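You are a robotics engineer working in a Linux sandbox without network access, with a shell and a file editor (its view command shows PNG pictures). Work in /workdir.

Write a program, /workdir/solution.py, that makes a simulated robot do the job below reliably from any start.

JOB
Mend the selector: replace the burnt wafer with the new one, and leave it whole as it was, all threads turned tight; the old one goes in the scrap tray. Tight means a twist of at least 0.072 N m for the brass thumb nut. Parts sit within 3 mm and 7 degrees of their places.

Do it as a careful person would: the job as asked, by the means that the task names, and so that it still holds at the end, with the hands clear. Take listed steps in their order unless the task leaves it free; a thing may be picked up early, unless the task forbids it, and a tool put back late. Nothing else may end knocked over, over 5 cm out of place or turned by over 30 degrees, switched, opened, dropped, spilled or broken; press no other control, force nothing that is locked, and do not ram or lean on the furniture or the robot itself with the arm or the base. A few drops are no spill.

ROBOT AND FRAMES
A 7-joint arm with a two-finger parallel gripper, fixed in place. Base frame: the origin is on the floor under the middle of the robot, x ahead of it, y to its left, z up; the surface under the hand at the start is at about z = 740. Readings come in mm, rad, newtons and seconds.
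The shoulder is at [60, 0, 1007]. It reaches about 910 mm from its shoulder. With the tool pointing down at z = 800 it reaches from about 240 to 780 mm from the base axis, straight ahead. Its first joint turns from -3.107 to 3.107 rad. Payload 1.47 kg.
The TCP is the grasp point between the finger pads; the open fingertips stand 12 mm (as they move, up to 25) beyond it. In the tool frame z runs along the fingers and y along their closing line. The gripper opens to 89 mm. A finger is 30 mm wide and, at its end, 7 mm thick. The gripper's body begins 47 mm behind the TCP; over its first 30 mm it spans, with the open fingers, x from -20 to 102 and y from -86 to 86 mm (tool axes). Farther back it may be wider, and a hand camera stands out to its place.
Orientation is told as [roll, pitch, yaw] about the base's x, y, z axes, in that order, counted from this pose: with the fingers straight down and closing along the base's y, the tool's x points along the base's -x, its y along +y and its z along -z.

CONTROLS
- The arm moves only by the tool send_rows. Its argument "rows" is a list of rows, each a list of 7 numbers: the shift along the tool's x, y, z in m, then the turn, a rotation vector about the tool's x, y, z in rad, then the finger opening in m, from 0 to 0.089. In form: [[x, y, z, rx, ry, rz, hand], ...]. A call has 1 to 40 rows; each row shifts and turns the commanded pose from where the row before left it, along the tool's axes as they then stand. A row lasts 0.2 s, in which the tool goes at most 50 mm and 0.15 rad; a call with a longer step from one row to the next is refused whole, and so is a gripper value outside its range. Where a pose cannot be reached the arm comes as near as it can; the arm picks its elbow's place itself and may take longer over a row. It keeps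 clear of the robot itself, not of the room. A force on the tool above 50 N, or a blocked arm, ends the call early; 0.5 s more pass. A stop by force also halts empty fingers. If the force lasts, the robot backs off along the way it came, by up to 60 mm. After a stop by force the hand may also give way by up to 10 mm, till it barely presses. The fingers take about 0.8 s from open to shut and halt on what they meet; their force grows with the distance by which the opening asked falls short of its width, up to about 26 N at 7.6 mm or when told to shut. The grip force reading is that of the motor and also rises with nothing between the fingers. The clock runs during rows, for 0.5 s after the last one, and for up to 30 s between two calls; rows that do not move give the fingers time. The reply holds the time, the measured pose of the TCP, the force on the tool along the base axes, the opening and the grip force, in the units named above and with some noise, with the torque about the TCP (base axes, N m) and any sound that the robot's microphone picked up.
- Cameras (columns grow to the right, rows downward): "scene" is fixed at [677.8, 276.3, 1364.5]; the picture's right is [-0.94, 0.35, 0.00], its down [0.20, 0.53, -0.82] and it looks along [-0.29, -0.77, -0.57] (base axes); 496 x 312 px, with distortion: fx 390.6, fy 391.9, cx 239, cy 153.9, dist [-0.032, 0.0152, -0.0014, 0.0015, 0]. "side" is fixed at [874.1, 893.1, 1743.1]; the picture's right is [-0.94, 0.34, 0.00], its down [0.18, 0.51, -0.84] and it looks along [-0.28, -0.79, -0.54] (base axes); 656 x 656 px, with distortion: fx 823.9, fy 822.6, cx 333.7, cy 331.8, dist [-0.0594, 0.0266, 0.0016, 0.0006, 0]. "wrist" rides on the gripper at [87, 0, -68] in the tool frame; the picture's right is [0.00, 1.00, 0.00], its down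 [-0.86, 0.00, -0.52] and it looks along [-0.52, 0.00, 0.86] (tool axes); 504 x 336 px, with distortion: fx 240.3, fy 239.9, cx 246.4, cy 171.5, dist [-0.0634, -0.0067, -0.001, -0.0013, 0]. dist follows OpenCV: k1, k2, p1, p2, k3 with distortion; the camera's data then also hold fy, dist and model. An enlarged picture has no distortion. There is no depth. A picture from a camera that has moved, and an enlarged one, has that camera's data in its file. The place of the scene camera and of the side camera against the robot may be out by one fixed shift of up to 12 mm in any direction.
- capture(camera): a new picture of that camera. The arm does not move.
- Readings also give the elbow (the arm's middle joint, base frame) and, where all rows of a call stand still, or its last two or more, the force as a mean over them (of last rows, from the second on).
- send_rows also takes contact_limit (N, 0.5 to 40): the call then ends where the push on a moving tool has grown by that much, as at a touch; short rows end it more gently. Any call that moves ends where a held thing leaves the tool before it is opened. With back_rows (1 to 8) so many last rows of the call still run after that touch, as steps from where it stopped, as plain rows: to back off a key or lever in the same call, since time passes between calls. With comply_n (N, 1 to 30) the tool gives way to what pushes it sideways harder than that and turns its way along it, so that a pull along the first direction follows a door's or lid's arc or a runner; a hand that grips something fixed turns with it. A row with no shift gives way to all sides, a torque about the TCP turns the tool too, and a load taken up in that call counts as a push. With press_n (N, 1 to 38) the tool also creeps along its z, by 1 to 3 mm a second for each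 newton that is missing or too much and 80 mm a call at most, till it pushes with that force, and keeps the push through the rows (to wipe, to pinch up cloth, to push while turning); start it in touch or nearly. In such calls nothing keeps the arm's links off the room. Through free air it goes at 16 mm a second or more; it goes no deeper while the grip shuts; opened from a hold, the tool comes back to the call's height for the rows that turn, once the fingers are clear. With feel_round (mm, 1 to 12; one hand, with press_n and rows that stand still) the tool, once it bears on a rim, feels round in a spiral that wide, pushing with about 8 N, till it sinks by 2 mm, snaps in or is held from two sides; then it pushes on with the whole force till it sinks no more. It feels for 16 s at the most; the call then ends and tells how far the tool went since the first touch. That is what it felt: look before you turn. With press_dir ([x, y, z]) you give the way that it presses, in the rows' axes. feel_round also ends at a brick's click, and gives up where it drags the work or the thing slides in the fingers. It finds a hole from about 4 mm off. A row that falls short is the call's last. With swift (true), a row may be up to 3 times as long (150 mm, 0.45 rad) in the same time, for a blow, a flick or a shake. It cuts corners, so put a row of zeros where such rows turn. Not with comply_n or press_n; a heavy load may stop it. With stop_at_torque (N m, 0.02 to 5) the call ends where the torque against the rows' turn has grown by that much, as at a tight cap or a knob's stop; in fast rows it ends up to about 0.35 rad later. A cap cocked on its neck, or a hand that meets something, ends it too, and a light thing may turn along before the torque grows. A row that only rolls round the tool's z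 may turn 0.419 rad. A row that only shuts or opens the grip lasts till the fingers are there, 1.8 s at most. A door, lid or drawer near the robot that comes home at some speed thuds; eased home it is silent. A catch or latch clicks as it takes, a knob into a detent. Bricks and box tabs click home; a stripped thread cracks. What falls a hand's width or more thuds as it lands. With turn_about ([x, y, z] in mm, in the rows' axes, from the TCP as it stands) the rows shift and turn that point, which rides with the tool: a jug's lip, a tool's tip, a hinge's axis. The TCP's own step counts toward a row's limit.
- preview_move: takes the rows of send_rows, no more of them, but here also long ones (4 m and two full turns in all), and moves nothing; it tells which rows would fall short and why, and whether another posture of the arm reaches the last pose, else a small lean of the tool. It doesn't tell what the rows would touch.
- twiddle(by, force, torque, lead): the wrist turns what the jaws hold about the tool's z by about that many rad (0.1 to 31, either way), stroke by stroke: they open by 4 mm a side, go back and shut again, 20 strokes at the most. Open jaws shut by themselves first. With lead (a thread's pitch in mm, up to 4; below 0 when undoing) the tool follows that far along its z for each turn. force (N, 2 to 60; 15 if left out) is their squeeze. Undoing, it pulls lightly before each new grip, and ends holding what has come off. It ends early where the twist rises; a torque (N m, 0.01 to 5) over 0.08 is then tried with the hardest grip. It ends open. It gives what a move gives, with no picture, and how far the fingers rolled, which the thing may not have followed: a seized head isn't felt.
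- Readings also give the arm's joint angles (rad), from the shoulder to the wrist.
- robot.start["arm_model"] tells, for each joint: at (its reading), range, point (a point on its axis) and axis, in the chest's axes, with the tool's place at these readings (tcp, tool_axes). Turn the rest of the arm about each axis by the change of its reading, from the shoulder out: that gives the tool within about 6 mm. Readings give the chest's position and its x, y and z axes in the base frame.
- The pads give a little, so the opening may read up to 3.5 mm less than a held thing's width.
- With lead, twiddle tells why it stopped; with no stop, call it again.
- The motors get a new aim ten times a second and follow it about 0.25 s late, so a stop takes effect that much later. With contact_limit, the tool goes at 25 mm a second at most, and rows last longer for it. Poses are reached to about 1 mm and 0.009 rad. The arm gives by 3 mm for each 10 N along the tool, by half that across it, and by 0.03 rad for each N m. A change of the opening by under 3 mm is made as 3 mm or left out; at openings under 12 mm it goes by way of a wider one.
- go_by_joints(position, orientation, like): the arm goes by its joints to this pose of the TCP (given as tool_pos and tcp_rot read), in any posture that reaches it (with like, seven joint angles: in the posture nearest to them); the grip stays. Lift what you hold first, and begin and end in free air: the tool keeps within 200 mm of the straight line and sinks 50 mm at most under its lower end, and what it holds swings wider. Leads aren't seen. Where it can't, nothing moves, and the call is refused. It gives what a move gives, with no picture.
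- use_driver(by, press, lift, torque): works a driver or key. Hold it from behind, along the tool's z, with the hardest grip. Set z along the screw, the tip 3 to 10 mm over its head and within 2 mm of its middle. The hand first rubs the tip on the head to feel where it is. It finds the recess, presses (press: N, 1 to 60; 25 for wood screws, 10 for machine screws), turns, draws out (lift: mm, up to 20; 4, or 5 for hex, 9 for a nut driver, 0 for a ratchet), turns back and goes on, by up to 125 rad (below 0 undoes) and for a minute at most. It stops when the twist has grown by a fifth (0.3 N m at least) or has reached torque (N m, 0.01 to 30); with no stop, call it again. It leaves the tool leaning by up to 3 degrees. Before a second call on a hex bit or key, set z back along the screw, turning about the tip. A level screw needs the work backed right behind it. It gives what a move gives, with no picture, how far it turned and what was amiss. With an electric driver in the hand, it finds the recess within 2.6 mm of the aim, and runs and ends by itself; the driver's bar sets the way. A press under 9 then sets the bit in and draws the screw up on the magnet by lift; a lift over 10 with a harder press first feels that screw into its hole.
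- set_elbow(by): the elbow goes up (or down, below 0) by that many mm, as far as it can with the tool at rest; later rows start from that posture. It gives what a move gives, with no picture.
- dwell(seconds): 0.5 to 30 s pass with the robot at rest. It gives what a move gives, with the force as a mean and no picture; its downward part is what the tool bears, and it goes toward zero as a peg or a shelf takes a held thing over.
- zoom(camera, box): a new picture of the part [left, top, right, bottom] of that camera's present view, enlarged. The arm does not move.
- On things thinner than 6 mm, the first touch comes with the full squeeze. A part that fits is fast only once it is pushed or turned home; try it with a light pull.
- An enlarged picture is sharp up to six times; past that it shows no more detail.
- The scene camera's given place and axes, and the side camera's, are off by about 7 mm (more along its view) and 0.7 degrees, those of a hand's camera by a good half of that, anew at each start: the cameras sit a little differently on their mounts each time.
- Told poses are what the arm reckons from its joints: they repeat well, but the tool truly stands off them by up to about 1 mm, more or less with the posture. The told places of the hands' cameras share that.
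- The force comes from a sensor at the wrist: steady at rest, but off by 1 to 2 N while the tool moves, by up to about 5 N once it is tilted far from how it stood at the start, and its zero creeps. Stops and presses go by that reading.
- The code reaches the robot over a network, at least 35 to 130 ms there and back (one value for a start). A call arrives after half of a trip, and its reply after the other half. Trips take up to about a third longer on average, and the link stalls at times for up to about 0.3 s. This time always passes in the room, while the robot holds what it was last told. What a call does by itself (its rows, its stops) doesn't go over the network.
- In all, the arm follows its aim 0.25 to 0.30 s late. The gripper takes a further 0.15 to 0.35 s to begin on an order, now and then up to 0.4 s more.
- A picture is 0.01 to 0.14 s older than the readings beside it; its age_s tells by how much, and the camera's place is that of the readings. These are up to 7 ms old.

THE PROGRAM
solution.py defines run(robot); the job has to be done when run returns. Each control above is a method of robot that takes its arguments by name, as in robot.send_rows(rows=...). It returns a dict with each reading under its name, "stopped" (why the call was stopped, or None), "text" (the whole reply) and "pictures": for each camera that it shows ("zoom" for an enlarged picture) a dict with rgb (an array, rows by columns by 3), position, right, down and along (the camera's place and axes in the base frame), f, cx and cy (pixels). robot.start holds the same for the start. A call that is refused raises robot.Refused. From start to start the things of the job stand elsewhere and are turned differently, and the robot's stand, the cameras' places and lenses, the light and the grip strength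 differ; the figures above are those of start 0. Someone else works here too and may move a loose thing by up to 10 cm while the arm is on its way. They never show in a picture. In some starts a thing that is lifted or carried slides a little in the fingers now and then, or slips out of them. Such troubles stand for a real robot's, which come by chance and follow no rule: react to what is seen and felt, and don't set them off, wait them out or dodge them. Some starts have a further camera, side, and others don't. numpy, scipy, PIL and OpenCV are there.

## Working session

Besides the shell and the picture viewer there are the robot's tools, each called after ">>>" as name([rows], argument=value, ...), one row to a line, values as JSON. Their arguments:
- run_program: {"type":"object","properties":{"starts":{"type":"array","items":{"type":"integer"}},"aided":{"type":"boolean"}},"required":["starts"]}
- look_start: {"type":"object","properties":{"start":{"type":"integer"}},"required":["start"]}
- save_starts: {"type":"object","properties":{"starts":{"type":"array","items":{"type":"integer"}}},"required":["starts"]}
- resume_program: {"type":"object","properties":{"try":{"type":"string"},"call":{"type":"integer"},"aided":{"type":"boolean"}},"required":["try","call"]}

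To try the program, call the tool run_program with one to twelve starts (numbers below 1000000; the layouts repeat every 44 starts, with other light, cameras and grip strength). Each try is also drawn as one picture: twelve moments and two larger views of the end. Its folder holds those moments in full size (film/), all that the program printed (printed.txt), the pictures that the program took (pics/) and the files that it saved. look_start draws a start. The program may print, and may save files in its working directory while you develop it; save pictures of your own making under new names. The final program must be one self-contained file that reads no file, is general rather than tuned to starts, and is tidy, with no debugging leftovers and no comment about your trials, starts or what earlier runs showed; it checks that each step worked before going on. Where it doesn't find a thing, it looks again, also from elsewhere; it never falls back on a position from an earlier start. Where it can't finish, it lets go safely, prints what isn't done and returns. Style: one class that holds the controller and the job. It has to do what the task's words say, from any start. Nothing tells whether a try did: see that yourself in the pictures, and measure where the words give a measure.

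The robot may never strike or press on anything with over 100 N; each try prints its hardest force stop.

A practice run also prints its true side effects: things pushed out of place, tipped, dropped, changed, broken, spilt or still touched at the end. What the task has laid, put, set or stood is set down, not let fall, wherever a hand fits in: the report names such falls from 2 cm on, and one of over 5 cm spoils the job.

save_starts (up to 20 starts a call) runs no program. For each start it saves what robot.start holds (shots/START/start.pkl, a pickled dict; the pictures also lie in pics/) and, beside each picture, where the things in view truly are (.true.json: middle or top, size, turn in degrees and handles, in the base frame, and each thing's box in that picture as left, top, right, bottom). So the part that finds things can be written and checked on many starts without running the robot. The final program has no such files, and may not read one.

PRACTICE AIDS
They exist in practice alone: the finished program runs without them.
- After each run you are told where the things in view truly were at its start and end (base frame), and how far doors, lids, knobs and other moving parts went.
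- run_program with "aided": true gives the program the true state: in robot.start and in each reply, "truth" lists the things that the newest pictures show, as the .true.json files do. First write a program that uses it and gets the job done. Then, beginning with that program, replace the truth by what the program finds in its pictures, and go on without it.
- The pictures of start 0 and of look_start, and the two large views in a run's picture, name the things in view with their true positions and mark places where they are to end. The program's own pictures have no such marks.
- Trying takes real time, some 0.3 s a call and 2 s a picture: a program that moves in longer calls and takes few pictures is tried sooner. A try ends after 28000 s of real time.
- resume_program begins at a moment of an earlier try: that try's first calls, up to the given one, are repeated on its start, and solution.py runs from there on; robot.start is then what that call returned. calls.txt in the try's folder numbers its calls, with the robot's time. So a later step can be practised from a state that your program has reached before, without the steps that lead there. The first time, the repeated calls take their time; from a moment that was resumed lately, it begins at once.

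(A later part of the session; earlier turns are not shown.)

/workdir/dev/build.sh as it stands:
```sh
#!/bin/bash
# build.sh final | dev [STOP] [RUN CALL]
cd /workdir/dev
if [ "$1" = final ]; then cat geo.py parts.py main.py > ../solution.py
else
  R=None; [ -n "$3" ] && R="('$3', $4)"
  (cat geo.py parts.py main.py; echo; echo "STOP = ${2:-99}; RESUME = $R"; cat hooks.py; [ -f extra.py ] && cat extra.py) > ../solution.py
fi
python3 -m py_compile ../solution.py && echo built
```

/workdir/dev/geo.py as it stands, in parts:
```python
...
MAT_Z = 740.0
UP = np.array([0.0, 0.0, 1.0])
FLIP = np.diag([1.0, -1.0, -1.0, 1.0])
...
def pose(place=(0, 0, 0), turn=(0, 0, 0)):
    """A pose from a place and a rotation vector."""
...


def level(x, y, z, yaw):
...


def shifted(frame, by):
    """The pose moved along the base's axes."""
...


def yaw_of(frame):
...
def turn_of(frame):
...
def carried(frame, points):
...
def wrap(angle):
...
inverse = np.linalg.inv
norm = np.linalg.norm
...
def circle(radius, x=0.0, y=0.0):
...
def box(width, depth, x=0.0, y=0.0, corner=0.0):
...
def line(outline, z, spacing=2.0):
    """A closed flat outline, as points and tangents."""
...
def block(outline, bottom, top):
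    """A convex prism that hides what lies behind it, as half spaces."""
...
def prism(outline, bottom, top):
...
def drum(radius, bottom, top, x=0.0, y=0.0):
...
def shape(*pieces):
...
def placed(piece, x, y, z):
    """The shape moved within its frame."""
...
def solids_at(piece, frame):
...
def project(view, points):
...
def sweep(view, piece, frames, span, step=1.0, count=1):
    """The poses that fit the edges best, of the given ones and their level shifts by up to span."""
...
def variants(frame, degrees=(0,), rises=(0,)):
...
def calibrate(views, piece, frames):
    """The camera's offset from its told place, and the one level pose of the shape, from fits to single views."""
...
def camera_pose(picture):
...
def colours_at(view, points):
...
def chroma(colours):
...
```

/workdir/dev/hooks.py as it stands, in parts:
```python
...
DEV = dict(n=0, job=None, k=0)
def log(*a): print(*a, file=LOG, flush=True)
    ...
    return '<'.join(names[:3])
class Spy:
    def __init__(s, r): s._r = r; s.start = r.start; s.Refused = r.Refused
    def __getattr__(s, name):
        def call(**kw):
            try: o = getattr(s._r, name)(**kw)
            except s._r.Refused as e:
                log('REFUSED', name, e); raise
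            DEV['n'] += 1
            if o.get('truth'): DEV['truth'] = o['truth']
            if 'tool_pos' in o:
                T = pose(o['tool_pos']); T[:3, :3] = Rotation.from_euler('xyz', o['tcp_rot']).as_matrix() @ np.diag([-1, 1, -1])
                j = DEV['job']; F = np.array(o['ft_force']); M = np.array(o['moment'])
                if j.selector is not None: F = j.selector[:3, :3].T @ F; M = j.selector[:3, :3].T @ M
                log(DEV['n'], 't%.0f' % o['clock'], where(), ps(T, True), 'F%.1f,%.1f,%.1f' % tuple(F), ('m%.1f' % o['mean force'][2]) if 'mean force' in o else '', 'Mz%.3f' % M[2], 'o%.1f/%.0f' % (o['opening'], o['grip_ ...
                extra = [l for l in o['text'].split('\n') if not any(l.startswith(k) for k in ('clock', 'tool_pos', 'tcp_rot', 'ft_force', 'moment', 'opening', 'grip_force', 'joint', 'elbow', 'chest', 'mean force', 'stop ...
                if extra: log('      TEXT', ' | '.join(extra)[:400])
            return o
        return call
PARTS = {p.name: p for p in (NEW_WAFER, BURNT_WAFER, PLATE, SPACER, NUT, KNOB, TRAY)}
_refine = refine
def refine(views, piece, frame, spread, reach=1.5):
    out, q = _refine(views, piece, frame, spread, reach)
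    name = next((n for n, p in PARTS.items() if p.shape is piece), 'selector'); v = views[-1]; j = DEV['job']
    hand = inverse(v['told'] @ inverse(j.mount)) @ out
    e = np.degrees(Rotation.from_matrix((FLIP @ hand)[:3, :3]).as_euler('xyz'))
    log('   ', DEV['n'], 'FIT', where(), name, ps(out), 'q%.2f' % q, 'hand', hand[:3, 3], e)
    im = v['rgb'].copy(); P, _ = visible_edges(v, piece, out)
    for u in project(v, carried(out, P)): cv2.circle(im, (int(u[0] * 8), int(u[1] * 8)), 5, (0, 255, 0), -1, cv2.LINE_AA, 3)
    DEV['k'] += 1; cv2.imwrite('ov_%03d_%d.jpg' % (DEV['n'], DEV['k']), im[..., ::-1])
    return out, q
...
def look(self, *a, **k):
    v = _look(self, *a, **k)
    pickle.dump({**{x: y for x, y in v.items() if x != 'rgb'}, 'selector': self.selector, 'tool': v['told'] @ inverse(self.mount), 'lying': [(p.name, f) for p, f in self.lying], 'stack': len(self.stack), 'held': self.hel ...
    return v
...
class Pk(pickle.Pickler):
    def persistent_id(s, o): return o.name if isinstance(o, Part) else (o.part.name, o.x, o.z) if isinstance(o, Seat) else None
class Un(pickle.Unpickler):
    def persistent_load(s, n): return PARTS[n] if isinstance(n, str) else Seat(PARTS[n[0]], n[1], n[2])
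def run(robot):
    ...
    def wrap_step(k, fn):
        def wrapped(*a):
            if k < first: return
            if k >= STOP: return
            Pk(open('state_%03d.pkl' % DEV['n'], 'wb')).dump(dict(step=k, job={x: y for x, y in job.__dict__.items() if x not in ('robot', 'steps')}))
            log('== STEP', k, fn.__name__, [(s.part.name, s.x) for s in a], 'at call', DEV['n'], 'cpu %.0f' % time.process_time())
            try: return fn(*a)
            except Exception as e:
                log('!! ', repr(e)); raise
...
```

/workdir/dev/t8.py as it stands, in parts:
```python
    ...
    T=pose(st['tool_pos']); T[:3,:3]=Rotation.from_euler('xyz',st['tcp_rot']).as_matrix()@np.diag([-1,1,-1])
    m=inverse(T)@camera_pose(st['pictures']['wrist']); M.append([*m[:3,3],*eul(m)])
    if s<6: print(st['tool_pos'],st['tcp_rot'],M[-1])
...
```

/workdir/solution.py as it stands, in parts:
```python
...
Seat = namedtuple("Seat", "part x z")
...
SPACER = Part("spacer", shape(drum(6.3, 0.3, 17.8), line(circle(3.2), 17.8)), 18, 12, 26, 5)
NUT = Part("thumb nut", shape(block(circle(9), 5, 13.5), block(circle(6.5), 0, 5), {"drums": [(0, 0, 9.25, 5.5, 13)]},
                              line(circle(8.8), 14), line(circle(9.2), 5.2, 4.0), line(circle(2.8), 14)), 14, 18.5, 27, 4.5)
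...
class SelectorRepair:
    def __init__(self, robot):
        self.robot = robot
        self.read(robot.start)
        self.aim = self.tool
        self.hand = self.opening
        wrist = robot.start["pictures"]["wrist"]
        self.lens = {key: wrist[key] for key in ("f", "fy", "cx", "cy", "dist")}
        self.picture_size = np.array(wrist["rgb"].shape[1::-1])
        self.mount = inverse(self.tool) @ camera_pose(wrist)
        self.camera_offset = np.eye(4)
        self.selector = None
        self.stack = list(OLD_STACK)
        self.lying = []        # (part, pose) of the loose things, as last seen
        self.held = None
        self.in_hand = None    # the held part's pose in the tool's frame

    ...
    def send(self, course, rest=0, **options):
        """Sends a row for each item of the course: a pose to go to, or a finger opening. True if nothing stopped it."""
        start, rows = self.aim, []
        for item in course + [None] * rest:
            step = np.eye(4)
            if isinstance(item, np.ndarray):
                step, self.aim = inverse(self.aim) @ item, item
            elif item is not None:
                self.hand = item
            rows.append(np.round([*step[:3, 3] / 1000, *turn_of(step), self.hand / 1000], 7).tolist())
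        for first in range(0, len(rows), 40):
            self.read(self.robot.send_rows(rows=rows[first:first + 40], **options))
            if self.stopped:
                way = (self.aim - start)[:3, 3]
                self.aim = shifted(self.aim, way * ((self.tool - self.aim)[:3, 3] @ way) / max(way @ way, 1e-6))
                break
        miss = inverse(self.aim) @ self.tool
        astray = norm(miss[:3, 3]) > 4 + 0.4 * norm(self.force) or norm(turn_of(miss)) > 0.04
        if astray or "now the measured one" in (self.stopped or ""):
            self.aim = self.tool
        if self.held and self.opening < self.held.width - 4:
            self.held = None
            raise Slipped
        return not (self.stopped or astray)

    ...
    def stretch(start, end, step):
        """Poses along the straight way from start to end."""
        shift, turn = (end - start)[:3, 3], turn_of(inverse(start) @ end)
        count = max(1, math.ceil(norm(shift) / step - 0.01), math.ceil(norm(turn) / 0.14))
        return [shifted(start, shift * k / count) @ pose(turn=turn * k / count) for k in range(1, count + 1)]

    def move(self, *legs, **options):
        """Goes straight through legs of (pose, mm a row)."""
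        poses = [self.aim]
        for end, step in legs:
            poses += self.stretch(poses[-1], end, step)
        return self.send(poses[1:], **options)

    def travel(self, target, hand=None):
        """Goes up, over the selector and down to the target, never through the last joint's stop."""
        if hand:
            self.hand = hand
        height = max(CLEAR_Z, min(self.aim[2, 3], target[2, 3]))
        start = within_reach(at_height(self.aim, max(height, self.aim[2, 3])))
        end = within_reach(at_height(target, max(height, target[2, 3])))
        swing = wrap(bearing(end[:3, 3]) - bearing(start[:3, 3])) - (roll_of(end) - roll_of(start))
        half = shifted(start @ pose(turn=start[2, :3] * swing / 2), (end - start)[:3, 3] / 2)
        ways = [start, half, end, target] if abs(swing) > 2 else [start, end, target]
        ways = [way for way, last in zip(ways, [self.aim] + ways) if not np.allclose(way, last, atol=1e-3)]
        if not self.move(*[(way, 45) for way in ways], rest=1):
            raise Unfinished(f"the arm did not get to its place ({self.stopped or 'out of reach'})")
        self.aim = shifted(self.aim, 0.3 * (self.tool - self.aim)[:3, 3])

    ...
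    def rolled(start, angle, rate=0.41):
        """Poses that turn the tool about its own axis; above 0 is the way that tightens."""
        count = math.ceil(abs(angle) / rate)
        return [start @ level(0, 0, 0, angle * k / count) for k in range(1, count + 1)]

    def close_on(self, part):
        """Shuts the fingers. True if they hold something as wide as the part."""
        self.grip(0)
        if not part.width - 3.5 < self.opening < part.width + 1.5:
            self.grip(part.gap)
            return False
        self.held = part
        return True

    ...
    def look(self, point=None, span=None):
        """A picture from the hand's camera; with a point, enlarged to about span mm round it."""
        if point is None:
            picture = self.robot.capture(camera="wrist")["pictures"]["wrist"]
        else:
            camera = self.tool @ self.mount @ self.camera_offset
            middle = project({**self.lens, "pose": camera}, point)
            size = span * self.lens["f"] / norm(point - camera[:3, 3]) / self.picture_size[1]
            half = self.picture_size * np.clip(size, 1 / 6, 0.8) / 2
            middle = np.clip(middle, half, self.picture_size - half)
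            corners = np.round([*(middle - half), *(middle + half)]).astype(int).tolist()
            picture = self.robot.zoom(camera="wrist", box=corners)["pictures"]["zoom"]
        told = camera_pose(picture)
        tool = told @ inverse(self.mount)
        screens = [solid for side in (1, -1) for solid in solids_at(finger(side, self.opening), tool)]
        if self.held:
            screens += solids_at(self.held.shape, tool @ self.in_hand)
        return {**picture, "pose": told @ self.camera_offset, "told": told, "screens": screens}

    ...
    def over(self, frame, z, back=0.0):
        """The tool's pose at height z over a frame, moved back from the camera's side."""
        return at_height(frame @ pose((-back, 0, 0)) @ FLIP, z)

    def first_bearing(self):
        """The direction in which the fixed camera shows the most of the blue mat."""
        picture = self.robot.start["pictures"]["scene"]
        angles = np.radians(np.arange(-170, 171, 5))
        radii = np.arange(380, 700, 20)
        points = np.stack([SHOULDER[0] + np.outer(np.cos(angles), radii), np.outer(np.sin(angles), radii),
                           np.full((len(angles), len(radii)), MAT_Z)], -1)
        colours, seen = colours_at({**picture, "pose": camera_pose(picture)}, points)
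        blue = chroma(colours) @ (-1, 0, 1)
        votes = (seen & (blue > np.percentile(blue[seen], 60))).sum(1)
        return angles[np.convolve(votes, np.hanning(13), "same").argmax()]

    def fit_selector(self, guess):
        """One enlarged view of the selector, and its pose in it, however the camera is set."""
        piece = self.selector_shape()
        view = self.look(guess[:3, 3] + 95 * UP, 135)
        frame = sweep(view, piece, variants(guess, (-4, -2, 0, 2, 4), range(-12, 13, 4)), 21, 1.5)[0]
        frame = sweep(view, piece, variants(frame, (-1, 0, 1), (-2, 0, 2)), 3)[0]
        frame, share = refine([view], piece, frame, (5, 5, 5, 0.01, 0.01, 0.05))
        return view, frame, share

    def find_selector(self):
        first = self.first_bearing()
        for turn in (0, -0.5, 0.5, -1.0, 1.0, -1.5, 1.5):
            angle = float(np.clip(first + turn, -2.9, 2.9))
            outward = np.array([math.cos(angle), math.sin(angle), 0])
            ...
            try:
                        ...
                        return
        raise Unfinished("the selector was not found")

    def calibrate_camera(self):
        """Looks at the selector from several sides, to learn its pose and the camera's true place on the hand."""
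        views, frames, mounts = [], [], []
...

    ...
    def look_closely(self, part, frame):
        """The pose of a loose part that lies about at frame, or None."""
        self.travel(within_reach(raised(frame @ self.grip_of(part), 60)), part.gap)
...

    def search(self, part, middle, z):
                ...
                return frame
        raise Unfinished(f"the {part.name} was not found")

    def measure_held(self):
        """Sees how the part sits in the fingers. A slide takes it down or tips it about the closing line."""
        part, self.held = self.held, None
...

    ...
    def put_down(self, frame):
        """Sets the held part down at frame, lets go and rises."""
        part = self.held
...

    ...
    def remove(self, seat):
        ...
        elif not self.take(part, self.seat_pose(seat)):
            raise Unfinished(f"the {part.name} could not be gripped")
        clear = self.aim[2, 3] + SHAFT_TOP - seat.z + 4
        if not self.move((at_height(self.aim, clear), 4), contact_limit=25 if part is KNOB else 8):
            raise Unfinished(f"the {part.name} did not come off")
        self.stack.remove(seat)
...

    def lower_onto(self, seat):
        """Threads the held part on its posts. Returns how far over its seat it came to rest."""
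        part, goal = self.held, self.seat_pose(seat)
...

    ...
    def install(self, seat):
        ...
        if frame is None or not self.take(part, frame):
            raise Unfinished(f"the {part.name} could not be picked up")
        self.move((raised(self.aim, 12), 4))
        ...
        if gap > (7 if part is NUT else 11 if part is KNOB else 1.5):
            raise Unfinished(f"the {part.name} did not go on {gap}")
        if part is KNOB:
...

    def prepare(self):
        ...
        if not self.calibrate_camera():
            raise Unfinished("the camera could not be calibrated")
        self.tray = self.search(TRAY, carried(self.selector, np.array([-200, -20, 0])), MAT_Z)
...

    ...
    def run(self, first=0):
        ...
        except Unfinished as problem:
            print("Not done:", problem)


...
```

```bash
cd /workdir/dev; cat > parts.py <<'E'


# ---------------------------------------------------------------- the things of the job
# Frames lie in the middle of the underside: x along the length, y away from the red stripe, z up.

# width: across the grip; gap: the opening to come in with; waist: height of the middle of the gripped band;
# depth: how far the fingertips should pass the waist; x, z: the part's seat in the selector.
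Part = namedtuple("Part", "name kind height width gap waist depth x z")

BURNT_WAFER = Part("burnt wafer", "wafer", 6, 50, 66, 3, 6, 0, 76)
NEW_WAFER = BURNT_WAFER._replace(name="new wafer")
LEFT_SPACER = Part("left spacer", "spacer", 18, 12, 26, 9, 4, -32, 82)
RIGHT_SPACER = LEFT_SPACER._replace(name="right spacer", x=32)
PLATE = Part("scale plate", "plate", 5, 52, 68, 2.5, 5, 0, 100)
LEFT_NUT = Part("left thumb nut", "nut", 14, 18.5, 27, 9.5, 5, -32, 105)
RIGHT_NUT = LEFT_NUT._replace(name="right thumb nut", x=32)
KNOB = Part("knob", "knob", 20, 23.7, 40, 11, 6, 0, 108)
TRAY = Part("scrap tray", "tray", 25, 130, 0, 0, 0, 0, 0)

UPPER_PARTS = [LEFT_SPACER, RIGHT_SPACER, PLATE, LEFT_NUT, RIGHT_NUT, KNOB]
FLAT, ROUND = ("wafer", "plate"), ("spacer", "nut")
STUD_TOP, SHAFT_TOP = 115.0, 121.0
THREAD_PITCH = 0.8
TIGHTENING = 0.14      # N m, about twice of what counts as tight


def holes(z):
    return shape(line(circle(3.1, 32), z), line(circle(3.1, -32), z), line(circle(3.5), z))


def post(radius, top, x):
    return shape(block(circle(radius, x), 34, top), line(circle(radius - 0.7, x)[::2], top))


SHAPES = {
    "wafer": shape(prism(np.array([(40, -8), (40, 8), (14.5, 25), (-14.5, 25),
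                                   (-40, 8), (-40, -8), (-14.5, -25), (14.5, -25)]), 0, 6), holes(6)),
    "plate": shape(prism(box(92, 52, corner=5), 0, 5), holes(5), line(box(80.5, 3.25, 0, -23.2), 5.1)),
    "spacer": shape(drum(6.3, 0.3, 17.8), line(circle(3.2), 17.8)),
    "nut": shape(block(circle(9), 5, 13.5), block(circle(6.5), 0, 5), {"drums": [(0, 0, 9.25, 5.5, 13)]},
                 line(circle(8.8), 14), line(circle(9.2), 5.2, 4.0), line(circle(2.8), 14)),
    "knob": shape(drum(13.5, 0, 2), block(circle(11.7), 2, 19), {"drums": [(0, 0, 11.8, 4, 18)]},
                  line(circle(11.25), 20.3), line(box(2.3, 10.4, 0, -6), 20.3, 1.0)),
    "tray": shape(line(box(130, 150, corner=8), 25, 4.0),
                  *[block(wall, 0, 24) for side in (1, -1)
                    for wall in (box(3, 150, side * 63.5), box(130, 3, 0, side * 73.5))]),
}
BASE_SHAPE = shape(block(box(146, 106), 0, 33.5), line(box(141.3, 101.2), 33.8, 3.0),
                   line(box(80.5, 6, 0, -45.2), 34),
                   *[line(circle(2.75, x, y)[::3], 34.4) for x in (-64.3, 64.3) for y in (-44.3, 44.3)],
                   post(2.5, STUD_TOP, 32), post(2.5, STUD_TOP, -32), post(3, SHAFT_TOP, 0),
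                   block(circle(6, 32), 34, 76), block(circle(6, -32), 34, 76),
                   {"solids": placed(SHAPES["wafer"], 0, 0, 52)["solids"]})

# ---------------------------------------------------------------- the arm and the hand

SHOULDER = np.array([60.0, 0.0, 1007.0])
WRIST_LENGTH = 247.0   # from the wrist's middle to the TCP
WRIST_REACH = 718.0    # from the shoulder to the wrist's middle
CLEAR_Z = 910.0        # the TCP's height at which a held part passes over the selector
ROLL_LIMIT = 2.6       # of the last joint
STROKE_RISE = THREAD_PITCH * ROLL_LIMIT / math.pi   # of a nut in one stroke of the last joint


def tip_length(opening):
    """How far the fingertips stand beyond the TCP."""
    return math.sqrt(55 ** 2 - (opening / 2 - 9) ** 2) - 29.8


def finger(side, opening):
    """The solids of one finger in the tool's frame."""
    return shape(block(box(31, 9, 0, side * (opening / 2 + 4.5)), -50, tip_length(opening) + 0.5),
                 block(box(33, 24, 0, side * (opening / 2 + 12)), -50, tip_length(opening) - 17))


def lattice(step, *ranges):
    axes = [np.linspace(low, high, 1 + math.ceil((high - low) / step)) for low, high in ranges]
    return np.stack(np.meshgrid(*axes), -1).reshape(-1, len(ranges))


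def hand_points(part):
    """Points that fill the hand as it comes in to grip the part, in the tool's frame."""
    inner, tip = part.gap / 2 - 1, tip_length(part.width)
    one = np.vstack([lattice(4, (-15, 15), (inner, inner + 9), (tip - 17, tip)),
                     lattice(5, (-17, 17), (inner, inner + 26), (-47, tip - 17))])
    return np.vstack([one, one * (1, -1, 1), lattice(7, (-22, 104), (-86, 86), (-61, -47)),
                      lattice(16, (-45, 110), (-86, 86), (-240, -77))])


def clashes(points, solids):
    return any(((points @ planes[:, :3].T + planes[:, 3]).max(1) < 0.3).any() for planes in solids)


def bearing(place):
    return math.atan2(place[1] - SHOULDER[1], place[0] - SHOULDER[0])


def overreach(tool):
    return norm(tool[:3, 3] - WRIST_LENGTH * tool[:3, 2] - SHOULDER) - WRIST_REACH


def within_reach(tool):
    """The tool's pose, drawn towards the robot as far as it must be."""
    while overreach(tool) > 0:
        angle = bearing(tool[:3, 3])
        tool = shifted(tool, (-2 * math.cos(angle), -2 * math.sin(angle), 0))
    return tool


def roll_of(tool):
    """About where the last joint stands at this pose."""
    return wrap(bearing(tool[:3, 3]) - math.atan2(tool[0, 1], -tool[1, 1]))


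def at_height(frame, z):
    return shifted(frame, UP * (z - frame[2, 3]))


def raised(frame, by):
    return shifted(frame, UP * by)


def turned(frame, turn, about):
    """The pose turned by a rotation vector in the base's axes about a point."""
    return pose(about, turn) @ shifted(frame, -np.asarray(about))


def grip_of(part, depth=None, pitch=0.0, along=0.0):
    """The tool's pose in the frame of a part that it grips; a pitch above 0 lifts the camera's side."""
    depth = part.depth if depth is None else depth
    return pose((0, 0, part.waist), (0, -pitch, 0)) @ pose((along, 0, tip_length(part.width) - depth)) @ FLIP


class Unfinished(Exception):
    """A step that could not be done."""


class Slipped(Exception):
    """The held part has left the fingers."""
E
cat > main.py <<'E'


class SelectorRepair:
    def __init__(self, robot):
        self.robot = robot
        self.reading_shift = np.zeros(3)
        self.read(robot.start)
        self.aim = self.tool
        self.hand = self.opening
        wrist = robot.start["pictures"]["wrist"]
        self.lens = {key: wrist[key] for key in ("f", "fy", "cx", "cy", "dist")}
        self.picture_size = np.array(wrist["rgb"].shape[1::-1])
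        self.sightings = []    # (tool, camera) as told, for each picture
        self.align_readings(camera_pose(wrist))
        self.camera_offset = np.eye(4)
        self.selector = None
        self.stack = [BURNT_WAFER] + UPPER_PARTS
        self.lying = {}        # the poses of the loose things, as last seen
        self.held = None
        self.in_hand = None    # the held part's pose in the tool's frame

    # ------------------------------------------------------------ moving

    def read(self, reply):
        self.tool = pose(reply["tool_pos"] + self.reading_shift)
        self.tool[:3, :3] = Rotation.from_euler("xyz", reply["tcp_rot"]).as_matrix() @ np.diag([-1, 1, -1])
        self.force = np.array(reply["ft_force"])
        self.opening = reply["opening"]
        self.stopped = reply["stopped"] or ""

    def send(self, course, rest=0, **options):
        """Sends a row for each item of the course: a pose to go to, or a finger opening. True if nothing stopped it."""
        start, rows = self.aim, []
        for item in course + [None] * rest:
            step = np.eye(4)
            if isinstance(item, np.ndarray):
                step, self.aim = inverse(self.aim) @ item, item
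            elif item is not None:
                self.hand = item
            rows.append(np.round([*step[:3, 3] / 1000, *turn_of(step), self.hand / 1000], 7).tolist())
        for first in range(0, len(rows), 40):
            self.read(self.robot.send_rows(rows=rows[first:first + 40], **options))
            if self.stopped:
                way = (self.aim - start)[:3, 3]
                self.aim = shifted(self.aim, way * ((self.tool - self.aim)[:3, 3] @ way) / max(way @ way, 1e-6))
                break
        miss = inverse(self.aim) @ self.tool
        astray = norm(miss[:3, 3]) > 4 + 0.4 * norm(self.force) or norm(turn_of(miss)) > 0.04
        if astray or "now the measured one" in self.stopped:
            self.aim = self.tool
        if self.held and self.opening < self.held.width - 4:
            self.held = None
            raise Slipped
        return not (self.stopped or astray)

    @staticmethod
    def stretch(start, end, step):
        """Poses along the straight way from start to end."""
        shift, turn = (end - start)[:3, 3], turn_of(inverse(start) @ end)
        count = max(1, math.ceil(norm(shift) / step - 0.01), math.ceil(norm(turn) / 0.14))
        return [shifted(start, shift * k / count) @ pose(turn=turn * k / count) for k in range(1, count + 1)]

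    @staticmethod
    def rolled(start, angle):
        """Poses that turn the tool about its own axis; above 0 is the way that tightens."""
        count = max(1, math.ceil(abs(angle) / 0.41))
        return [start @ level(0, 0, 0, angle * k / count) for k in range(1, count + 1)]

    def move(self, *legs, **options):
        """Goes straight through legs of (pose, mm a row)."""
        poses = [self.aim]
        for end, step in legs:
            poses += self.stretch(poses[-1], end, step)
        return self.send(poses[1:], **options)

    def travel(self, target, hand=None):
        """Goes up, over the selector and down to the target, never through the last joint's stop."""
        if hand:
            self.hand = hand
        height = max(CLEAR_Z - 15 * bool(self.held), min(self.aim[2, 3], target[2, 3]))
        start = within_reach(at_height(self.aim, max(height, self.aim[2, 3])))
        end = within_reach(at_height(target, max(height, target[2, 3])))
        swing = wrap(bearing(end[:3, 3]) - bearing(start[:3, 3])) - (roll_of(end) - roll_of(start))
        half = shifted(turned(start, UP * swing / 2, start[:3, 3]), (end - start)[:3, 3] / 2)
        ways = [start, half, end, target] if abs(swing) > 2 else [start, end, target]
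        if norm((target - self.aim)[:2, 3]) < 12 and norm(turn_of(inverse(self.aim) @ target)) < 0.2:
            ways = [target]
        ways = [way for way, last in zip(ways, [self.aim] + ways) if not np.allclose(way, last, atol=1e-3)]
        if not self.move(*[(way, 45) for way in ways], rest=1):
            raise Unfinished(f"the arm did not get to its place ({self.stopped or 'out of reach'})")
        self.aim = shifted(self.aim, 0.3 * (self.tool - self.aim)[:3, 3])

    def press(self, force, course=(), rest=3, **options):
        """Pushes straight down with that force, through the course."""
        self.send(list(course), rest, press_n=force, press_dir=(-self.aim[2, :3]).tolist(), **options)
        self.aim = shifted(self.aim, (self.tool - self.aim)[:3, 3] - UP * 0.3 * self.force[2])

    def close_on(self, part):
        """Shuts the fingers. True if they hold something as wide as the part."""
        self.send([0])
        if not part.width - 3.5 < self.opening < part.width + 1.5:
            self.send([part.gap])
            return False
        self.held = part
        return True

    def let_go(self):
        part, self.held = self.held, None
        self.send([part.gap])

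    # ------------------------------------------------------------ seeing

    def align_readings(self, camera):
        """Learns the camera's mount, and the small fixed shift between its told place and the tool's."""
        self.sightings.append((shifted(self.tool, -self.reading_shift), camera))
        tools, cameras = np.array(self.sightings).swapaxes(0, 1)
        rows = np.vstack([np.hstack([tool[:3, :3], np.eye(3)]) for tool in tools] + [0.3 * np.eye(6)[3:]])
        values = np.linalg.lstsq(rows, np.append((cameras - tools)[:, :3, 3], np.zeros(3)), rcond=None)[0]
        self.mount = pose(values[:3], Rotation.from_matrix((inverse(tools) @ cameras)[:, :3, :3]).mean().as_rotvec())
        change, self.reading_shift = values[3:] - self.reading_shift, values[3:]
        self.tool, self.aim = shifted(self.tool, change), shifted(self.aim, change)

    def look(self, point=None, span=None):
        """A picture from the hand's camera; with a point, enlarged to about span mm round it."""
        if point is None:
            picture = self.robot.capture(camera="wrist")["pictures"]["wrist"]
        else:
            camera = self.tool @ self.mount @ self.camera_offset
            middle = project({**self.lens, "pose": camera}, point)
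            size = span * self.lens["f"] / norm(point - camera[:3, 3]) / self.picture_size[1]
            half = self.picture_size * np.clip(size, 1 / 6, 0.8) / 2
            middle = np.clip(middle, half, self.picture_size - half)
            corners = np.round([*(middle - half), *(middle + half)]).astype(int).tolist()
            picture = self.robot.zoom(camera="wrist", box=corners)["pictures"]["zoom"]
        told = camera_pose(picture)
        self.align_readings(told)
        tool = told @ inverse(self.mount)
        screens = [solid for side in (1, -1) for solid in solids_at(finger(side, self.opening), tool)]
        if self.held:
            screens += solids_at(SHAPES[self.held.kind], tool @ self.in_hand)
        return {**picture, "pose": told @ self.camera_offset, "tool": tool, "screens": screens}

    def selector_shape(self):
        return shape(BASE_SHAPE, *[placed(SHAPES[part.kind], part.x, 0, part.z) for part in self.stack])

    def seat_of(self, part):
        return self.selector @ pose((part.x, 0, part.z))

    @staticmethod
    def over(frame, z, back=0.0):
        """The tool's pose at height z over a frame, moved back from the camera's side."""
        return within_reach(at_height(frame @ pose((-back, 0, 0)) @ FLIP, z))

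    def first_bearing(self):
        """The direction in which the fixed camera shows the most of the blue mat."""
        picture = self.robot.start["pictures"]["scene"]
        angles = np.radians(np.arange(-170, 171, 5))
        radii = np.arange(380, 700, 20)
        points = np.stack([SHOULDER[0] + np.outer(np.cos(angles), radii), np.outer(np.sin(angles), radii),
                           np.full((len(angles), len(radii)), MAT_Z)], -1)
        colours, seen = colours_at({**picture, "pose": camera_pose(picture)}, points)
        blue = chroma(colours) @ (-1, 0, 1)
        votes = (seen & (blue > np.percentile(blue[seen], 60))).sum(1)
        return angles[np.convolve(votes, np.hanning(13), "same").argmax()]

    def fit_selector(self, guess):
        """One enlarged view of the selector, and its pose in it, however the camera is set."""
        piece = self.selector_shape()
        view = self.look(guess[:3, 3] + 95 * UP, 135)
        frame = sweep(view, piece, variants(guess, (-4, -2, 0, 2, 4), range(-12, 13, 4)), 21, 1.5)[0]
        frame = sweep(view, piece, variants(frame, (-1, 0, 1), (-2, 0, 2)), 3)[0]
        frame, share = refine([view], piece, frame, (5, 5, 5, 0.01, 0.01, 0.05))
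        return view, frame, share

    def find_selector(self):
        first = self.first_bearing()
        for turn in (0, -0.5, 0.5, -1.0, 1.0, -1.5, 1.5):
            angle = float(np.clip(first + turn, -2.9, 2.9))
            outward = np.array([math.cos(angle), math.sin(angle), 0])
            place = SHOULDER + 520 * outward + 43 * UP
            try:
                self.read(self.robot.go_by_joints(position=place.tolist(), like=[angle, 0.2, 0, 1.5, 0, 1.4, 1.57],
                                                  orientation=[0.0, 0.0, wrap(angle + math.pi / 2)]))
            except self.robot.Refused:
                continue
            self.aim = level(*(place + self.reading_shift), angle - math.pi / 2) @ FLIP
            self.send([89])
            view = self.look()
            middle = level(*(place + 90 * outward)[:2], MAT_Z, angle - math.pi / 2)
            for degrees in (range(-32, 33, 4), range(36, 325, 6)):
                for guess in sweep(view, self.selector_shape(), variants(middle, degrees), 200, 4.0, 2):
                    _, frame, share = self.fit_selector(guess)
                    if share > 0.5:
                        self.selector = level(*frame[:2, 3], MAT_Z, yaw_of(frame))
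                        return
        raise Unfinished("the selector was not found")

    def calibrate_camera(self):
        """Looks at the selector from several sides, to learn its pose and the camera's true place on the hand."""
        views, frames = [], []
        facing = bearing(self.selector[:3, 3])
        for roll, z, back in ((1.57, 950, 30), (-1.57, 915, 25), (0, 915, 30), (1.57, 895, 0)):
            self.travel(self.over(level(*self.selector[:3, 3], facing - roll), z, back), 89)
            view, frame, share = self.fit_selector(self.selector)
            if share > 0.55:
                views.append(view)
                frames.append(frame)
        if len(views) < 3:
            return False
        offset, selector = calibrate(views, self.selector_shape(), frames)
        views = [{**view, "pose": view["pose"] @ offset} for view in views]
        if refine(views, self.selector_shape(), selector, (1, 1, 0, 0, 0, 0.01), 0.5)[1] < 0.45:
            return False
        self.camera_offset, self.selector = self.camera_offset @ offset, selector
        return True

    def check_selector(self):
        """Looks whether the selector stands where it stood, and follows it if not. True if it does."""
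        piece = self.selector_shape()
        view = self.look(self.selector[:3, 3] + 70 * UP, 150)
        frame, share = refine([view], piece, self.selector, (3, 3, 0, 0, 0, 0.03))
        if share > 0.5 and norm((frame - self.selector)[:3, 3]) < 1.0:
            return True
        if share < 0.5:
            guess = sweep(self.look(), piece, variants(self.selector, range(-40, 41, 4)), 120, 3.0)[0]
            self.travel(self.over(guess, CLEAR_Z, 10))
            view, frame, _ = self.fit_selector(guess)
            frame, share = refine([view], piece, level(*frame[:2, 3], MAT_Z, yaw_of(frame)), (3, 3, 0, 0, 0, 0.03))
        if share < 0.5:
            raise Unfinished("the selector was lost from sight")
        self.selector = frame
        return False

    def look_closely(self, part, frame):
        """The pose of a loose part that lies about at frame, or None."""
        self.travel(within_reach(raised(frame @ grip_of(part), 60)), part.gap)
        view = self.look(frame[:3, 3] + part.height / 2 * UP, max(75, 2 * part.width + 10))
        turns = (0,) if part.kind in ROUND else (-8, -4, 0, 4, 8)
        frame = sweep(view, SHAPES[part.kind], variants(frame, turns), 8, 0.5)[0]
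        frame, share = refine([view], SHAPES[part.kind], frame, (3, 3, 0, 0, 0, 0.1 * (len(turns) > 1)), 1.0)
        return frame if share > 0.4 else None

    def search(self, part, middle, z):
        spot = level(*middle[:2], z, yaw_of(self.selector))
        self.travel(self.over(spot, 960, 30), None if self.held else 89)
        view = self.look()
        for guess in sweep(view, SHAPES[part.kind], variants(spot, range(-90, 90, 6)), 130, 3.0, 3):
            near = self.look(guess[:3, 3] + part.height * UP, 1.5 * part.width + 40)
            frame = sweep(near, SHAPES[part.kind], variants(guess, (-4, -2, 0, 2, 4)), 6)[0]
            frame, share = refine([near], SHAPES[part.kind], frame, (3, 3, 0, 0, 0, 0.1))
            if share > 0.5:
                return frame
        raise Unfinished(f"the {part.name} was not found")

    def measure_held(self):
        """Sees how the part sits in the fingers. A slide takes it down or tips it about the closing line."""
        part, self.held = self.held, None
        piece = SHAPES[part.kind]
        view = self.look(carried(self.tool @ self.in_hand, part.height / 2 * UP), max(65, part.width + 35))
        self.held = part
        expected = view["tool"] @ self.in_hand
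        flat = part.kind in FLAT
        turn = 0.0 if part.kind in ROUND else 0.05
        frame = sweep(view, piece, [expected], 1.0, 0.5)[0]
        frame, share = refine([view], piece, frame, (2, 2, 0, 0, 0.03 * flat, turn), 0.8)
        if share < (0.7 if flat else 0.5) or abs((inverse(expected) @ frame)[0, 3]) > 1.1:
            middle = pose((0, 0, part.waist))
            slid = [raised(expected, -down) @ middle @ pose(turn=(0, math.radians(tilt), 0)) @ inverse(middle)
                    for down in np.arange(-2, 12, 0.7) for tilt in range(-15, 16, 3)]
            other = sweep(view, piece, slid, 2.0 if flat else 0.5, 0.5)[0]
            other, other_share = refine([view], piece, other, (1 if flat else 0.02, 2, 3, 0.02, 0.1, turn), 0.8)
            if other_share > share - 0.05:
                frame, share = other, other_share
        if share > 0.4:
            self.in_hand = inverse(view["tool"]) @ frame
        return share > 0.4

    # ------------------------------------------------------------ picking up and putting down

    def obstacles(self, but=None):
        solids = solids_at(self.selector_shape(), self.selector)
        for part, frame in self.lying.items():
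            if part is not but:
                solids += solids_at(SHAPES[part.kind], frame)
        return solids

    def choose_grip(self, part, frame):
        """The handiest pose of the tool that grips the loose part, is in reach and touches nothing else."""
        raised_up = frame[2, 3] > MAT_Z + 18
        floor = frame[2, 3] - (10 if raised_up and part.kind in FLAT else 0)
        points, solids = hand_points(part), self.obstacles(part)
        turns = (0, 180) if part.kind in FLAT else sorted(range(-165, 181, 15), key=abs)
        for pitch in np.radians([0, 10, 20, 30, 45, 60, -10, -20]):
            for along in (0, 4, -4, 8, -8, 12, -12):
                for start in variants(frame, turns):
                    corner = carried(start @ grip_of(part, 0, pitch, along),
                                     np.array([(side * 15, 0, tip_length(part.width)) for side in (1, -1)]))
                    depth = min(part.depth, (corner[:, 2].min() - floor - 0.4) / math.cos(pitch))
                    tool = start @ grip_of(part, depth, pitch, along)
                    if (depth > 1 and overreach(raised(tool, 30)) < 0 and abs(roll_of(tool)) < 2.8
                            and not clashes(carried(tool, points), solids)):
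                        return tool
        raise Unfinished(f"the {part.name} lies where it cannot be gripped")

    def reach_for(self, part, tool):
        self.travel(tool @ pose((0, 0, part.waist - part.depth - part.height - 8)), part.gap)
        return self.move((tool, 3), rest=1, contact_limit=6) or norm((self.tool - tool)[:3, 3]) < 1.5

    def take(self, part, frame, tool):
        if not (self.reach_for(part, tool) and self.close_on(part)):
            self.move((self.aim @ pose((0, 0, -30)), 10))
            return False
        self.in_hand = inverse(tool) @ frame
        self.in_hand[::2, 3] = (inverse(self.tool) @ frame)[::2, 3]
        return True

    def put_down(self, frame):
        """Sets the held part down at frame, lets go and rises."""
        part = self.held
        tool = frame @ inverse(self.in_hand)
        tips = carried(tool, np.array([(side * 15, 0, tip_length(part.width)) for side in (1, -1)]))
        tool = raised(tool, max(0, frame[2, 3] - tips[:, 2].min()))
        self.travel(raised(tool, 12))
        self.move((raised(tool, 3), 3), (raised(tool, -3), 1), contact_limit=2.5)
        self.let_go()
        self.lying[part] = frame
        self.move((raised(self.aim, part.height + 8), 10))

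    def tray_spot(self):
        frame = level(*self.lying[TRAY][:2, 3], MAT_Z + 4, yaw_of(self.selector))
        axis = np.cross(frame[:3, 3] - SHOULDER, UP)
        for lean in np.arange(0, 0.7, 0.02):
            leaned = turned(frame, axis / norm(axis) * lean, frame[:3, 3])
            if overreach(raised(leaned @ inverse(self.in_hand), 40)) < 0:
                break
        return raised(leaned, 40 * math.sin(lean))

    # ------------------------------------------------------------ taking the selector apart

    def nut_grip(self, nut, roll):
        """The tool's pose on a seated nut, with the last joint at roll."""
        place = self.seat_of(nut)[:3, 3]
        return level(*place, bearing(place) - roll) @ grip_of(nut)

    def unscrew(self, nut):
        """Turns a nut till a light pull lifts it. Returns how high it then sits on its stud."""
        start = self.nut_grip(nut, ROLL_LIMIT)
        if not self.reach_for(nut, start):
            raise Unfinished(f"the {nut.name} could not be reached")
        for stroke in range(1, 15):
            turns = self.rolled(start, -2 * ROLL_LIMIT)
            self.send([0] + turns + [raised(turns[-1], STROKE_RISE + 3.5)], rest=3)
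            if abs(self.opening - nut.width) > 3:
                break
            free = self.tool[2, 3] > self.aim[2, 3] - 1.6 and self.force[2] > -3
            end, start = raised(turns[-1], STROKE_RISE), raised(start, STROKE_RISE)
            back = roll_of(self.seat_of(nut) @ FLIP) + ROLL_LIMIT if free else 2 * ROLL_LIMIT
            self.send([end, nut.gap] + self.rolled(end, back))
            if free:
                return min(stroke * STROKE_RISE, 5.0)
        raise Unfinished(f"the {nut.name} did not come off")

    def remove(self, part):
        while True:
            self.travel(self.over(self.seat_of(part), CLEAR_Z, 10), part.gap)
            if self.check_selector():
                break
        frame = raised(self.seat_of(part), self.unscrew(part) if part.kind == "nut" else 0)
        if not self.take(part, frame, frame @ grip_of(part)):
            raise Unfinished(f"the {part.name} could not be gripped")
        clear = MAT_Z + SHAFT_TOP + 4 - frame[2, 3]
        if not self.move((raised(self.aim, clear), 4), contact_limit=25 if part is KNOB else 8):
            raise Unfinished(f"the {part.name} did not come off")
        self.stack.remove(part)
        if part is BURNT_WAFER:
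            self.put_down(self.tray_spot())
        else:
            spots = [(-85, -205), (85, -205), (0, -205), (-60, -135), (0, -135), (60, -135)]
            self.put_down(self.selector @ pose((*spots[len(self.stack) - 1], 0)))

    # ------------------------------------------------------------ putting it together

    def lower_onto(self, part):
        """Threads the held part on its posts. Returns how far over its seat it came to rest."""
        entry = (STUD_TOP if part.x else SHAFT_TOP) - part.z
        resting = {"nut": 6.5, "knob": 4.0}.get(part.kind, 1.2)
        while True:
            self.travel(raised(self.seat_of(part) @ inverse(self.in_hand), entry + 12))
            if self.check_selector():
                break
        self.measure_held()
        wanted = self.seat_of(part) @ inverse(self.in_hand)
        self.move((raised(wanted, entry + 5), 3), rest=1)
        tool = shifted(wanted, 0.7 * (wanted - self.tool)[:3, 3] * (1, 1, 0))
        inside = min(entry, STUD_TOP - part.z) - 3
        self.move((raised(tool, entry + 2), 3), (raised(tool, inside), 1), (raised(tool, min(inside, 3)), 3),
                  (raised(tool, -2), 1), contact_limit=4)
        for wiggle in (0, 0.025, 0.05):
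            if self.tool[2, 3] - wanted[2, 3] < resting:
                break
            if wiggle and part.kind not in ROUND:
                axis = self.seat_of(part)[:3, 3]
                self.press(5, [turned(self.aim, UP * wiggle * math.sin(phase), axis)
                               for phase in np.linspace(0, 2 * math.pi, 17)])
            self.press(8, feel_round=3)
        gap = self.tool[2, 3] - wanted[2, 3]
        if gap > resting:
            raise Unfinished(f"the {part.name} did not go on {gap}")
        return gap

    def feel_top(self, part, push=0):
        """Touches a mounted part's top with the shut fingertips, pushes if asked, and tells how high it stands."""
        tool = raised(self.seat_of(part) @ FLIP, part.height + tip_length(0))
        self.move((raised(self.aim, tool[2, 3] + 10 - self.aim[2, 3]), 10))
        self.travel(raised(tool, 10))
        self.send([0])
        self.move((raised(tool, -3), 1), contact_limit=2.5)
        if push:
            self.press(push, rest=15)
            self.send([at_height(self.aim, self.tool[2, 3] - 0.5)], rest=1)
        height = self.tool[2, 3] - tool[2, 3]
        self.move((raised(tool, 10), 10))
        return height

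    def screw_on(self, nut, gap):
        """Turns down a nut that sits on its stud, gap mm over its seat, and tightens it."""
        seated = self.nut_grip(nut, -ROLL_LIMIT)
        start = raised(seated, gap)
        self.send(self.rolled(self.aim, -roll_of(self.aim) - ROLL_LIMIT) + [start])
        for _ in range(14):
            start = raised(start, -min(STROKE_RISE, start[2, 3] - seated[2, 3]))
            self.send([0, raised(start, -0.7)])
            if not self.send(self.rolled(self.aim, 2 * ROLL_LIMIT), rest=2, stop_at_torque=0.06):
                break
            end = start @ level(0, 0, 0, 2 * ROLL_LIMIT)
            self.send([end, nut.gap] + self.rolled(end, -2 * ROLL_LIMIT))
        self.read(self.robot.twiddle(by=4, force=26, torque=TIGHTENING, lead=THREAD_PITCH))
        self.aim, self.hand = self.tool, self.opening
        return "torque" in self.stopped

    def install(self, part):
        frame = self.look_closely(part, self.lying.pop(part))
        if frame is None or not self.take(part, frame, self.choose_grip(part, frame)):
            raise Unfinished(f"the {part.name} could not be picked up")
        self.move((raised(self.aim, 12), 4))
        gap = self.lower_onto(part)
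        self.let_go()
        self.stack.append(part)
        if part is KNOB:
            log("TOP", self.feel_top(part), self.feel_top(part, 30))
        if part.kind == "nut":
            log("TIGHT", self.screw_on(part, gap), self.feel_top(part))

    def prepare(self):
        self.find_selector()
        if not self.calibrate_camera():
            raise Unfinished("the camera could not be calibrated")
        self.lying[TRAY] = self.search(TRAY, carried(self.selector, np.array([-200, -20, 0])), MAT_Z)
        self.lying[NEW_WAFER] = self.search(NEW_WAFER, carried(self.selector, np.array([215, -85, 0])), 762)

    def steps(self):
        return ([(self.prepare, ())] + [(self.remove, (part,)) for part in reversed([BURNT_WAFER] + UPPER_PARTS)]
                + [(self.install, (part,)) for part in [NEW_WAFER] + UPPER_PARTS])

    def run(self):
        try:
            for step, arguments in self.steps():
                step(*arguments)
        except (Unfinished, Slipped) as problem:
            print("Not done:", repr(problem))
            self.held = None
            self.send([], rest=10)
            log("AFTER")
            self.look()
        self.travel(self.over(self.selector, CLEAR_Z + 40, 10), 89)
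        self.look()


def run(robot):
    SelectorRepair(robot).run()
E
python3 - <<'E'
s=open('/workdir/dev/hooks.py').read()
s=s.replace("PARTS = {p.name: p for p in (NEW_WAFER, BURNT_WAFER, PLATE, SPACER, NUT, KNOB, TRAY)}","PARTS = {p.name: p for p in [NEW_WAFER, BURNT_WAFER, TRAY] + UPPER_PARTS}")
s=s.replace("next((n for n, p in PARTS.items() if p.shape is piece), 'selector')","next((n for n, p in SHAPES.items() if p is piece), 'selector')")
s=s.replace("inverse(v['told'] @ inverse(j.mount)) @ out","inverse(v['tool']) @ out")
s=s.replace("'tool': v['told'] @ inverse(self.mount), 'lying': [(p.name, f) for p, f in self.lying]","'lying': [(p.name, f) for p, f in self.lying.items()]")
s=s.replace("return o.name if isinstance(o, Part) else (o.part.name, o.x, o.z) if isinstance(o, Seat) else None","return o.name if isinstance(o, Part) else None")
s=s.replace("return PARTS[n] if isinstance(n, str) else Seat(PARTS[n[0]], n[1], n[2])","return PARTS[n]")
s=s.replace("[(s.part.name, s.x) for s in a]","[s.name for s in a]")
s=s.replace("T = pose(o['tool_pos']); T[:3, :3]","T = pose(o['tool_pos'] + DEV['job'].reading_shift); T[:3, :3]")
s=s.replace("if o.get('truth'): DEV['truth'] = o['truth']","if o.get('truth'): DEV['truth'] = o['truth']; note_truth(o['truth'])")
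s=s.replace("class Spy:","""SEEN = {}
def note_truth(truth):
    j = DEV['job']
    if j is None or j.selector is None: return
    for t in truth:
        if 'centre' not in t: continue
        old = SEEN.setdefault(t['name'], [])
        key = np.array([*t['centre'], t.get('tilt', 0) / 5])
        if old and all(norm(key - k) > 2.5 for k in old) and not (j.held and t['centre'][2] > 850):
            p = carried(inverse(j.selector), np.array(t['centre']))
            log('      TRUTH', t['name'], np.round(p), 'yaw %.0f' % np.degrees(wrap(math.radians(t['yaw']) - yaw_of(j.selector))), 'tilt', t.get('tilt'))
        if all(norm(key - k) > 2.5 for k in old): old.append(key)
class Spy:""")
open('/workdir/dev/hooks.py','w').write(s)
E
./build.sh dev
```

```text
built
```

>>> run_program(starts=[25,10], aided=true)

```text
start 25: the program crashed; ended at 658 s after 286 calls; force stops 0; side effects: none; picture: runs/021_start25/film.png
truly, at the start (base frame, mm): switch spacer middle [464.0, -561.0, 783.0], turned -135.0 degrees; switch spacer middle [464.0, -561.0, 807.0], turned -135.0 degrees; switch spacer middle [464.0, -561.0, 831.0], turned -135.0 degrees; green wafer middle [442.0, -583.0, 795.0], turned -135.0 degrees; new wafer middle [242.0, -734.0, 765.0], turned -134.0 degrees; scale plate middle [442.0, -583.0, 842.0], turned -135.0 degrees; brass thumb nut middle [464.0, -561.0, 852.0], turned -135.0 degrees; brass thumb nut middle [419.0, -606.0, 852.0], turned -135.0 degrees; selector knob middle [442.0, -583.0, 858.0], turned -135.0 degrees; burnt wafer middle [442.0, -583.0, 819.0], turned -135.0 degrees; scrap top [591.0, -502.0, 744.0], turned -135.0 degrees
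truly, at the end (base frame, mm): switch spacer middle [464.0, -560.0, 783.0], turned -135.0 degrees; switch spacer middle [464.0, -560.0, 807.0], turned -135.0 degrees; switch spacer middle [464.0, -561.0, 831.0], turned -135.0 degrees; switch spacer middle [419.0, -606.0, 831.0], turned -135.0 degrees; green wafer middle [442.0, -583.0, 795.0], turned -135.0 degrees; new wafer middle [442.0, -583.0, 819.0], turned -135.0 degrees; scale plate middle [442.0, -584.0, 842.0], turned -135.0 degrees; brass thumb nut middle [464.0, -560.0, 852.0], turned 54.0 degrees; brass thumb nut middle [419.0, -606.0, 852.0], turned 51.0 degrees; selector knob middle [441.0, -583.0, 858.0], turned -133.0 degrees; burnt wafer middle [588.0, -504.0, 747.0], turned -135.0 degrees; scrap top [591.0, -502.0, 744.0], turned -135.0 degrees; selector base middle [441.0, -583.0, 800.0], turned -135.0 degrees; scrap tray middle [591.0, -502.0, 752.0], turned -135.0 degrees; parking board middle [314.0, -804.0, 751.0], turned -134.0 degrees; selector leaflet middle [730.0, -758.0, 873.0], turned -132.0 degrees
Traceback (most recent call last):
  File "solution.py", line 1033, in run
    job.run()
    ~~~~~~~^^
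  File "solution.py", line 931, in run
    self.travel(self.over(self.selector, CLEAR_Z + 40, 10), 89)
    ~~~~~~~~~~~^^^^^^^^^^^^^^^^^^^^^^^^^^^^^^^^^^^^^^^^^^^^^^^^
  File "solution.py", line 546, in travel
    raise Unfinished(f"the arm did not get to its place ({self.stopped or 'out of reach'})")
<run_path>.Unfinished: the arm did not get to its place (out of reach)

start 10: the program ran to its end; ended at 664 s after 284 calls; force stops 0; side effects: none; picture: runs/021_start10/film.png
truly, at the start (base frame, mm): switch spacer middle [500.0, -384.0, 783.0], turned -135.0 degrees; switch spacer middle [455.0, -429.0, 783.0], turned -135.0 degrees; switch spacer middle [500.0, -384.0, 807.0], turned -135.0 degrees; switch spacer middle [455.0, -429.0, 807.0], turned -135.0 degrees; switch spacer middle [500.0, -384.0, 831.0], turned -135.0 degrees; green wafer middle [477.0, -407.0, 795.0], turned -135.0 degrees; new wafer middle [279.0, -475.0, 765.0], turned -153.0 degrees; scale plate middle [477.0, -407.0, 842.0], turned -135.0 degrees; brass thumb nut middle [500.0, -384.0, 852.0], turned -135.0 degrees; brass thumb nut middle [455.0, -429.0, 852.0], turned -135.0 degrees; selector knob middle [477.0, -407.0, 858.0], turned -135.0 degrees; burnt wafer middle [477.0, -407.0, 819.0], turned -135.0 degrees; scrap top [589.0, -242.0, 744.0], turned -149.0 degrees; selector base middle [477.0, -407.0, 800.0], turned -135.0 degrees; scrap tray middle [589.0, -242.0, 752.0], turned -149.0 degrees
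truly, at the end (base frame, mm): switch spacer middle [500.0, -384.0, 783.0], turned -135.0 degrees; switch spacer middle [455.0, -429.0, 783.0], turned -135.0 degrees; switch spacer middle [500.0, -384.0, 807.0], turned -135.0 degrees; switch spacer middle [455.0, -429.0, 807.0], turned -135.0 degrees; switch spacer middle [500.0, -384.0, 831.0], turned -135.0 degrees; green wafer middle [477.0, -407.0, 795.0], turned -135.0 degrees; new wafer middle [477.0, -407.0, 819.0], turned -135.0 degrees; scale plate middle [477.0, -407.0, 843.0], turned -135.0 degrees; brass thumb nut middle [500.0, -384.0, 853.0], turned 56.0 degrees; brass thumb nut middle [455.0, -429.0, 852.0], turned 109.0 degrees; selector knob middle [477.0, -407.0, 858.0], turned -133.0 degrees; burnt wafer middle [590.0, -242.0, 747.0], turned -135.0 degrees; scrap top [590.0, -242.0, 744.0], turned -149.0 degrees; selector base middle [477.0, -407.0, 800.0], turned -135.0 degrees; scrap tray middle [590.0, -242.0, 752.0], turned -149.0 degrees; parking board middle [324.0, -564.0, 751.0], turned -153.0 degrees
```

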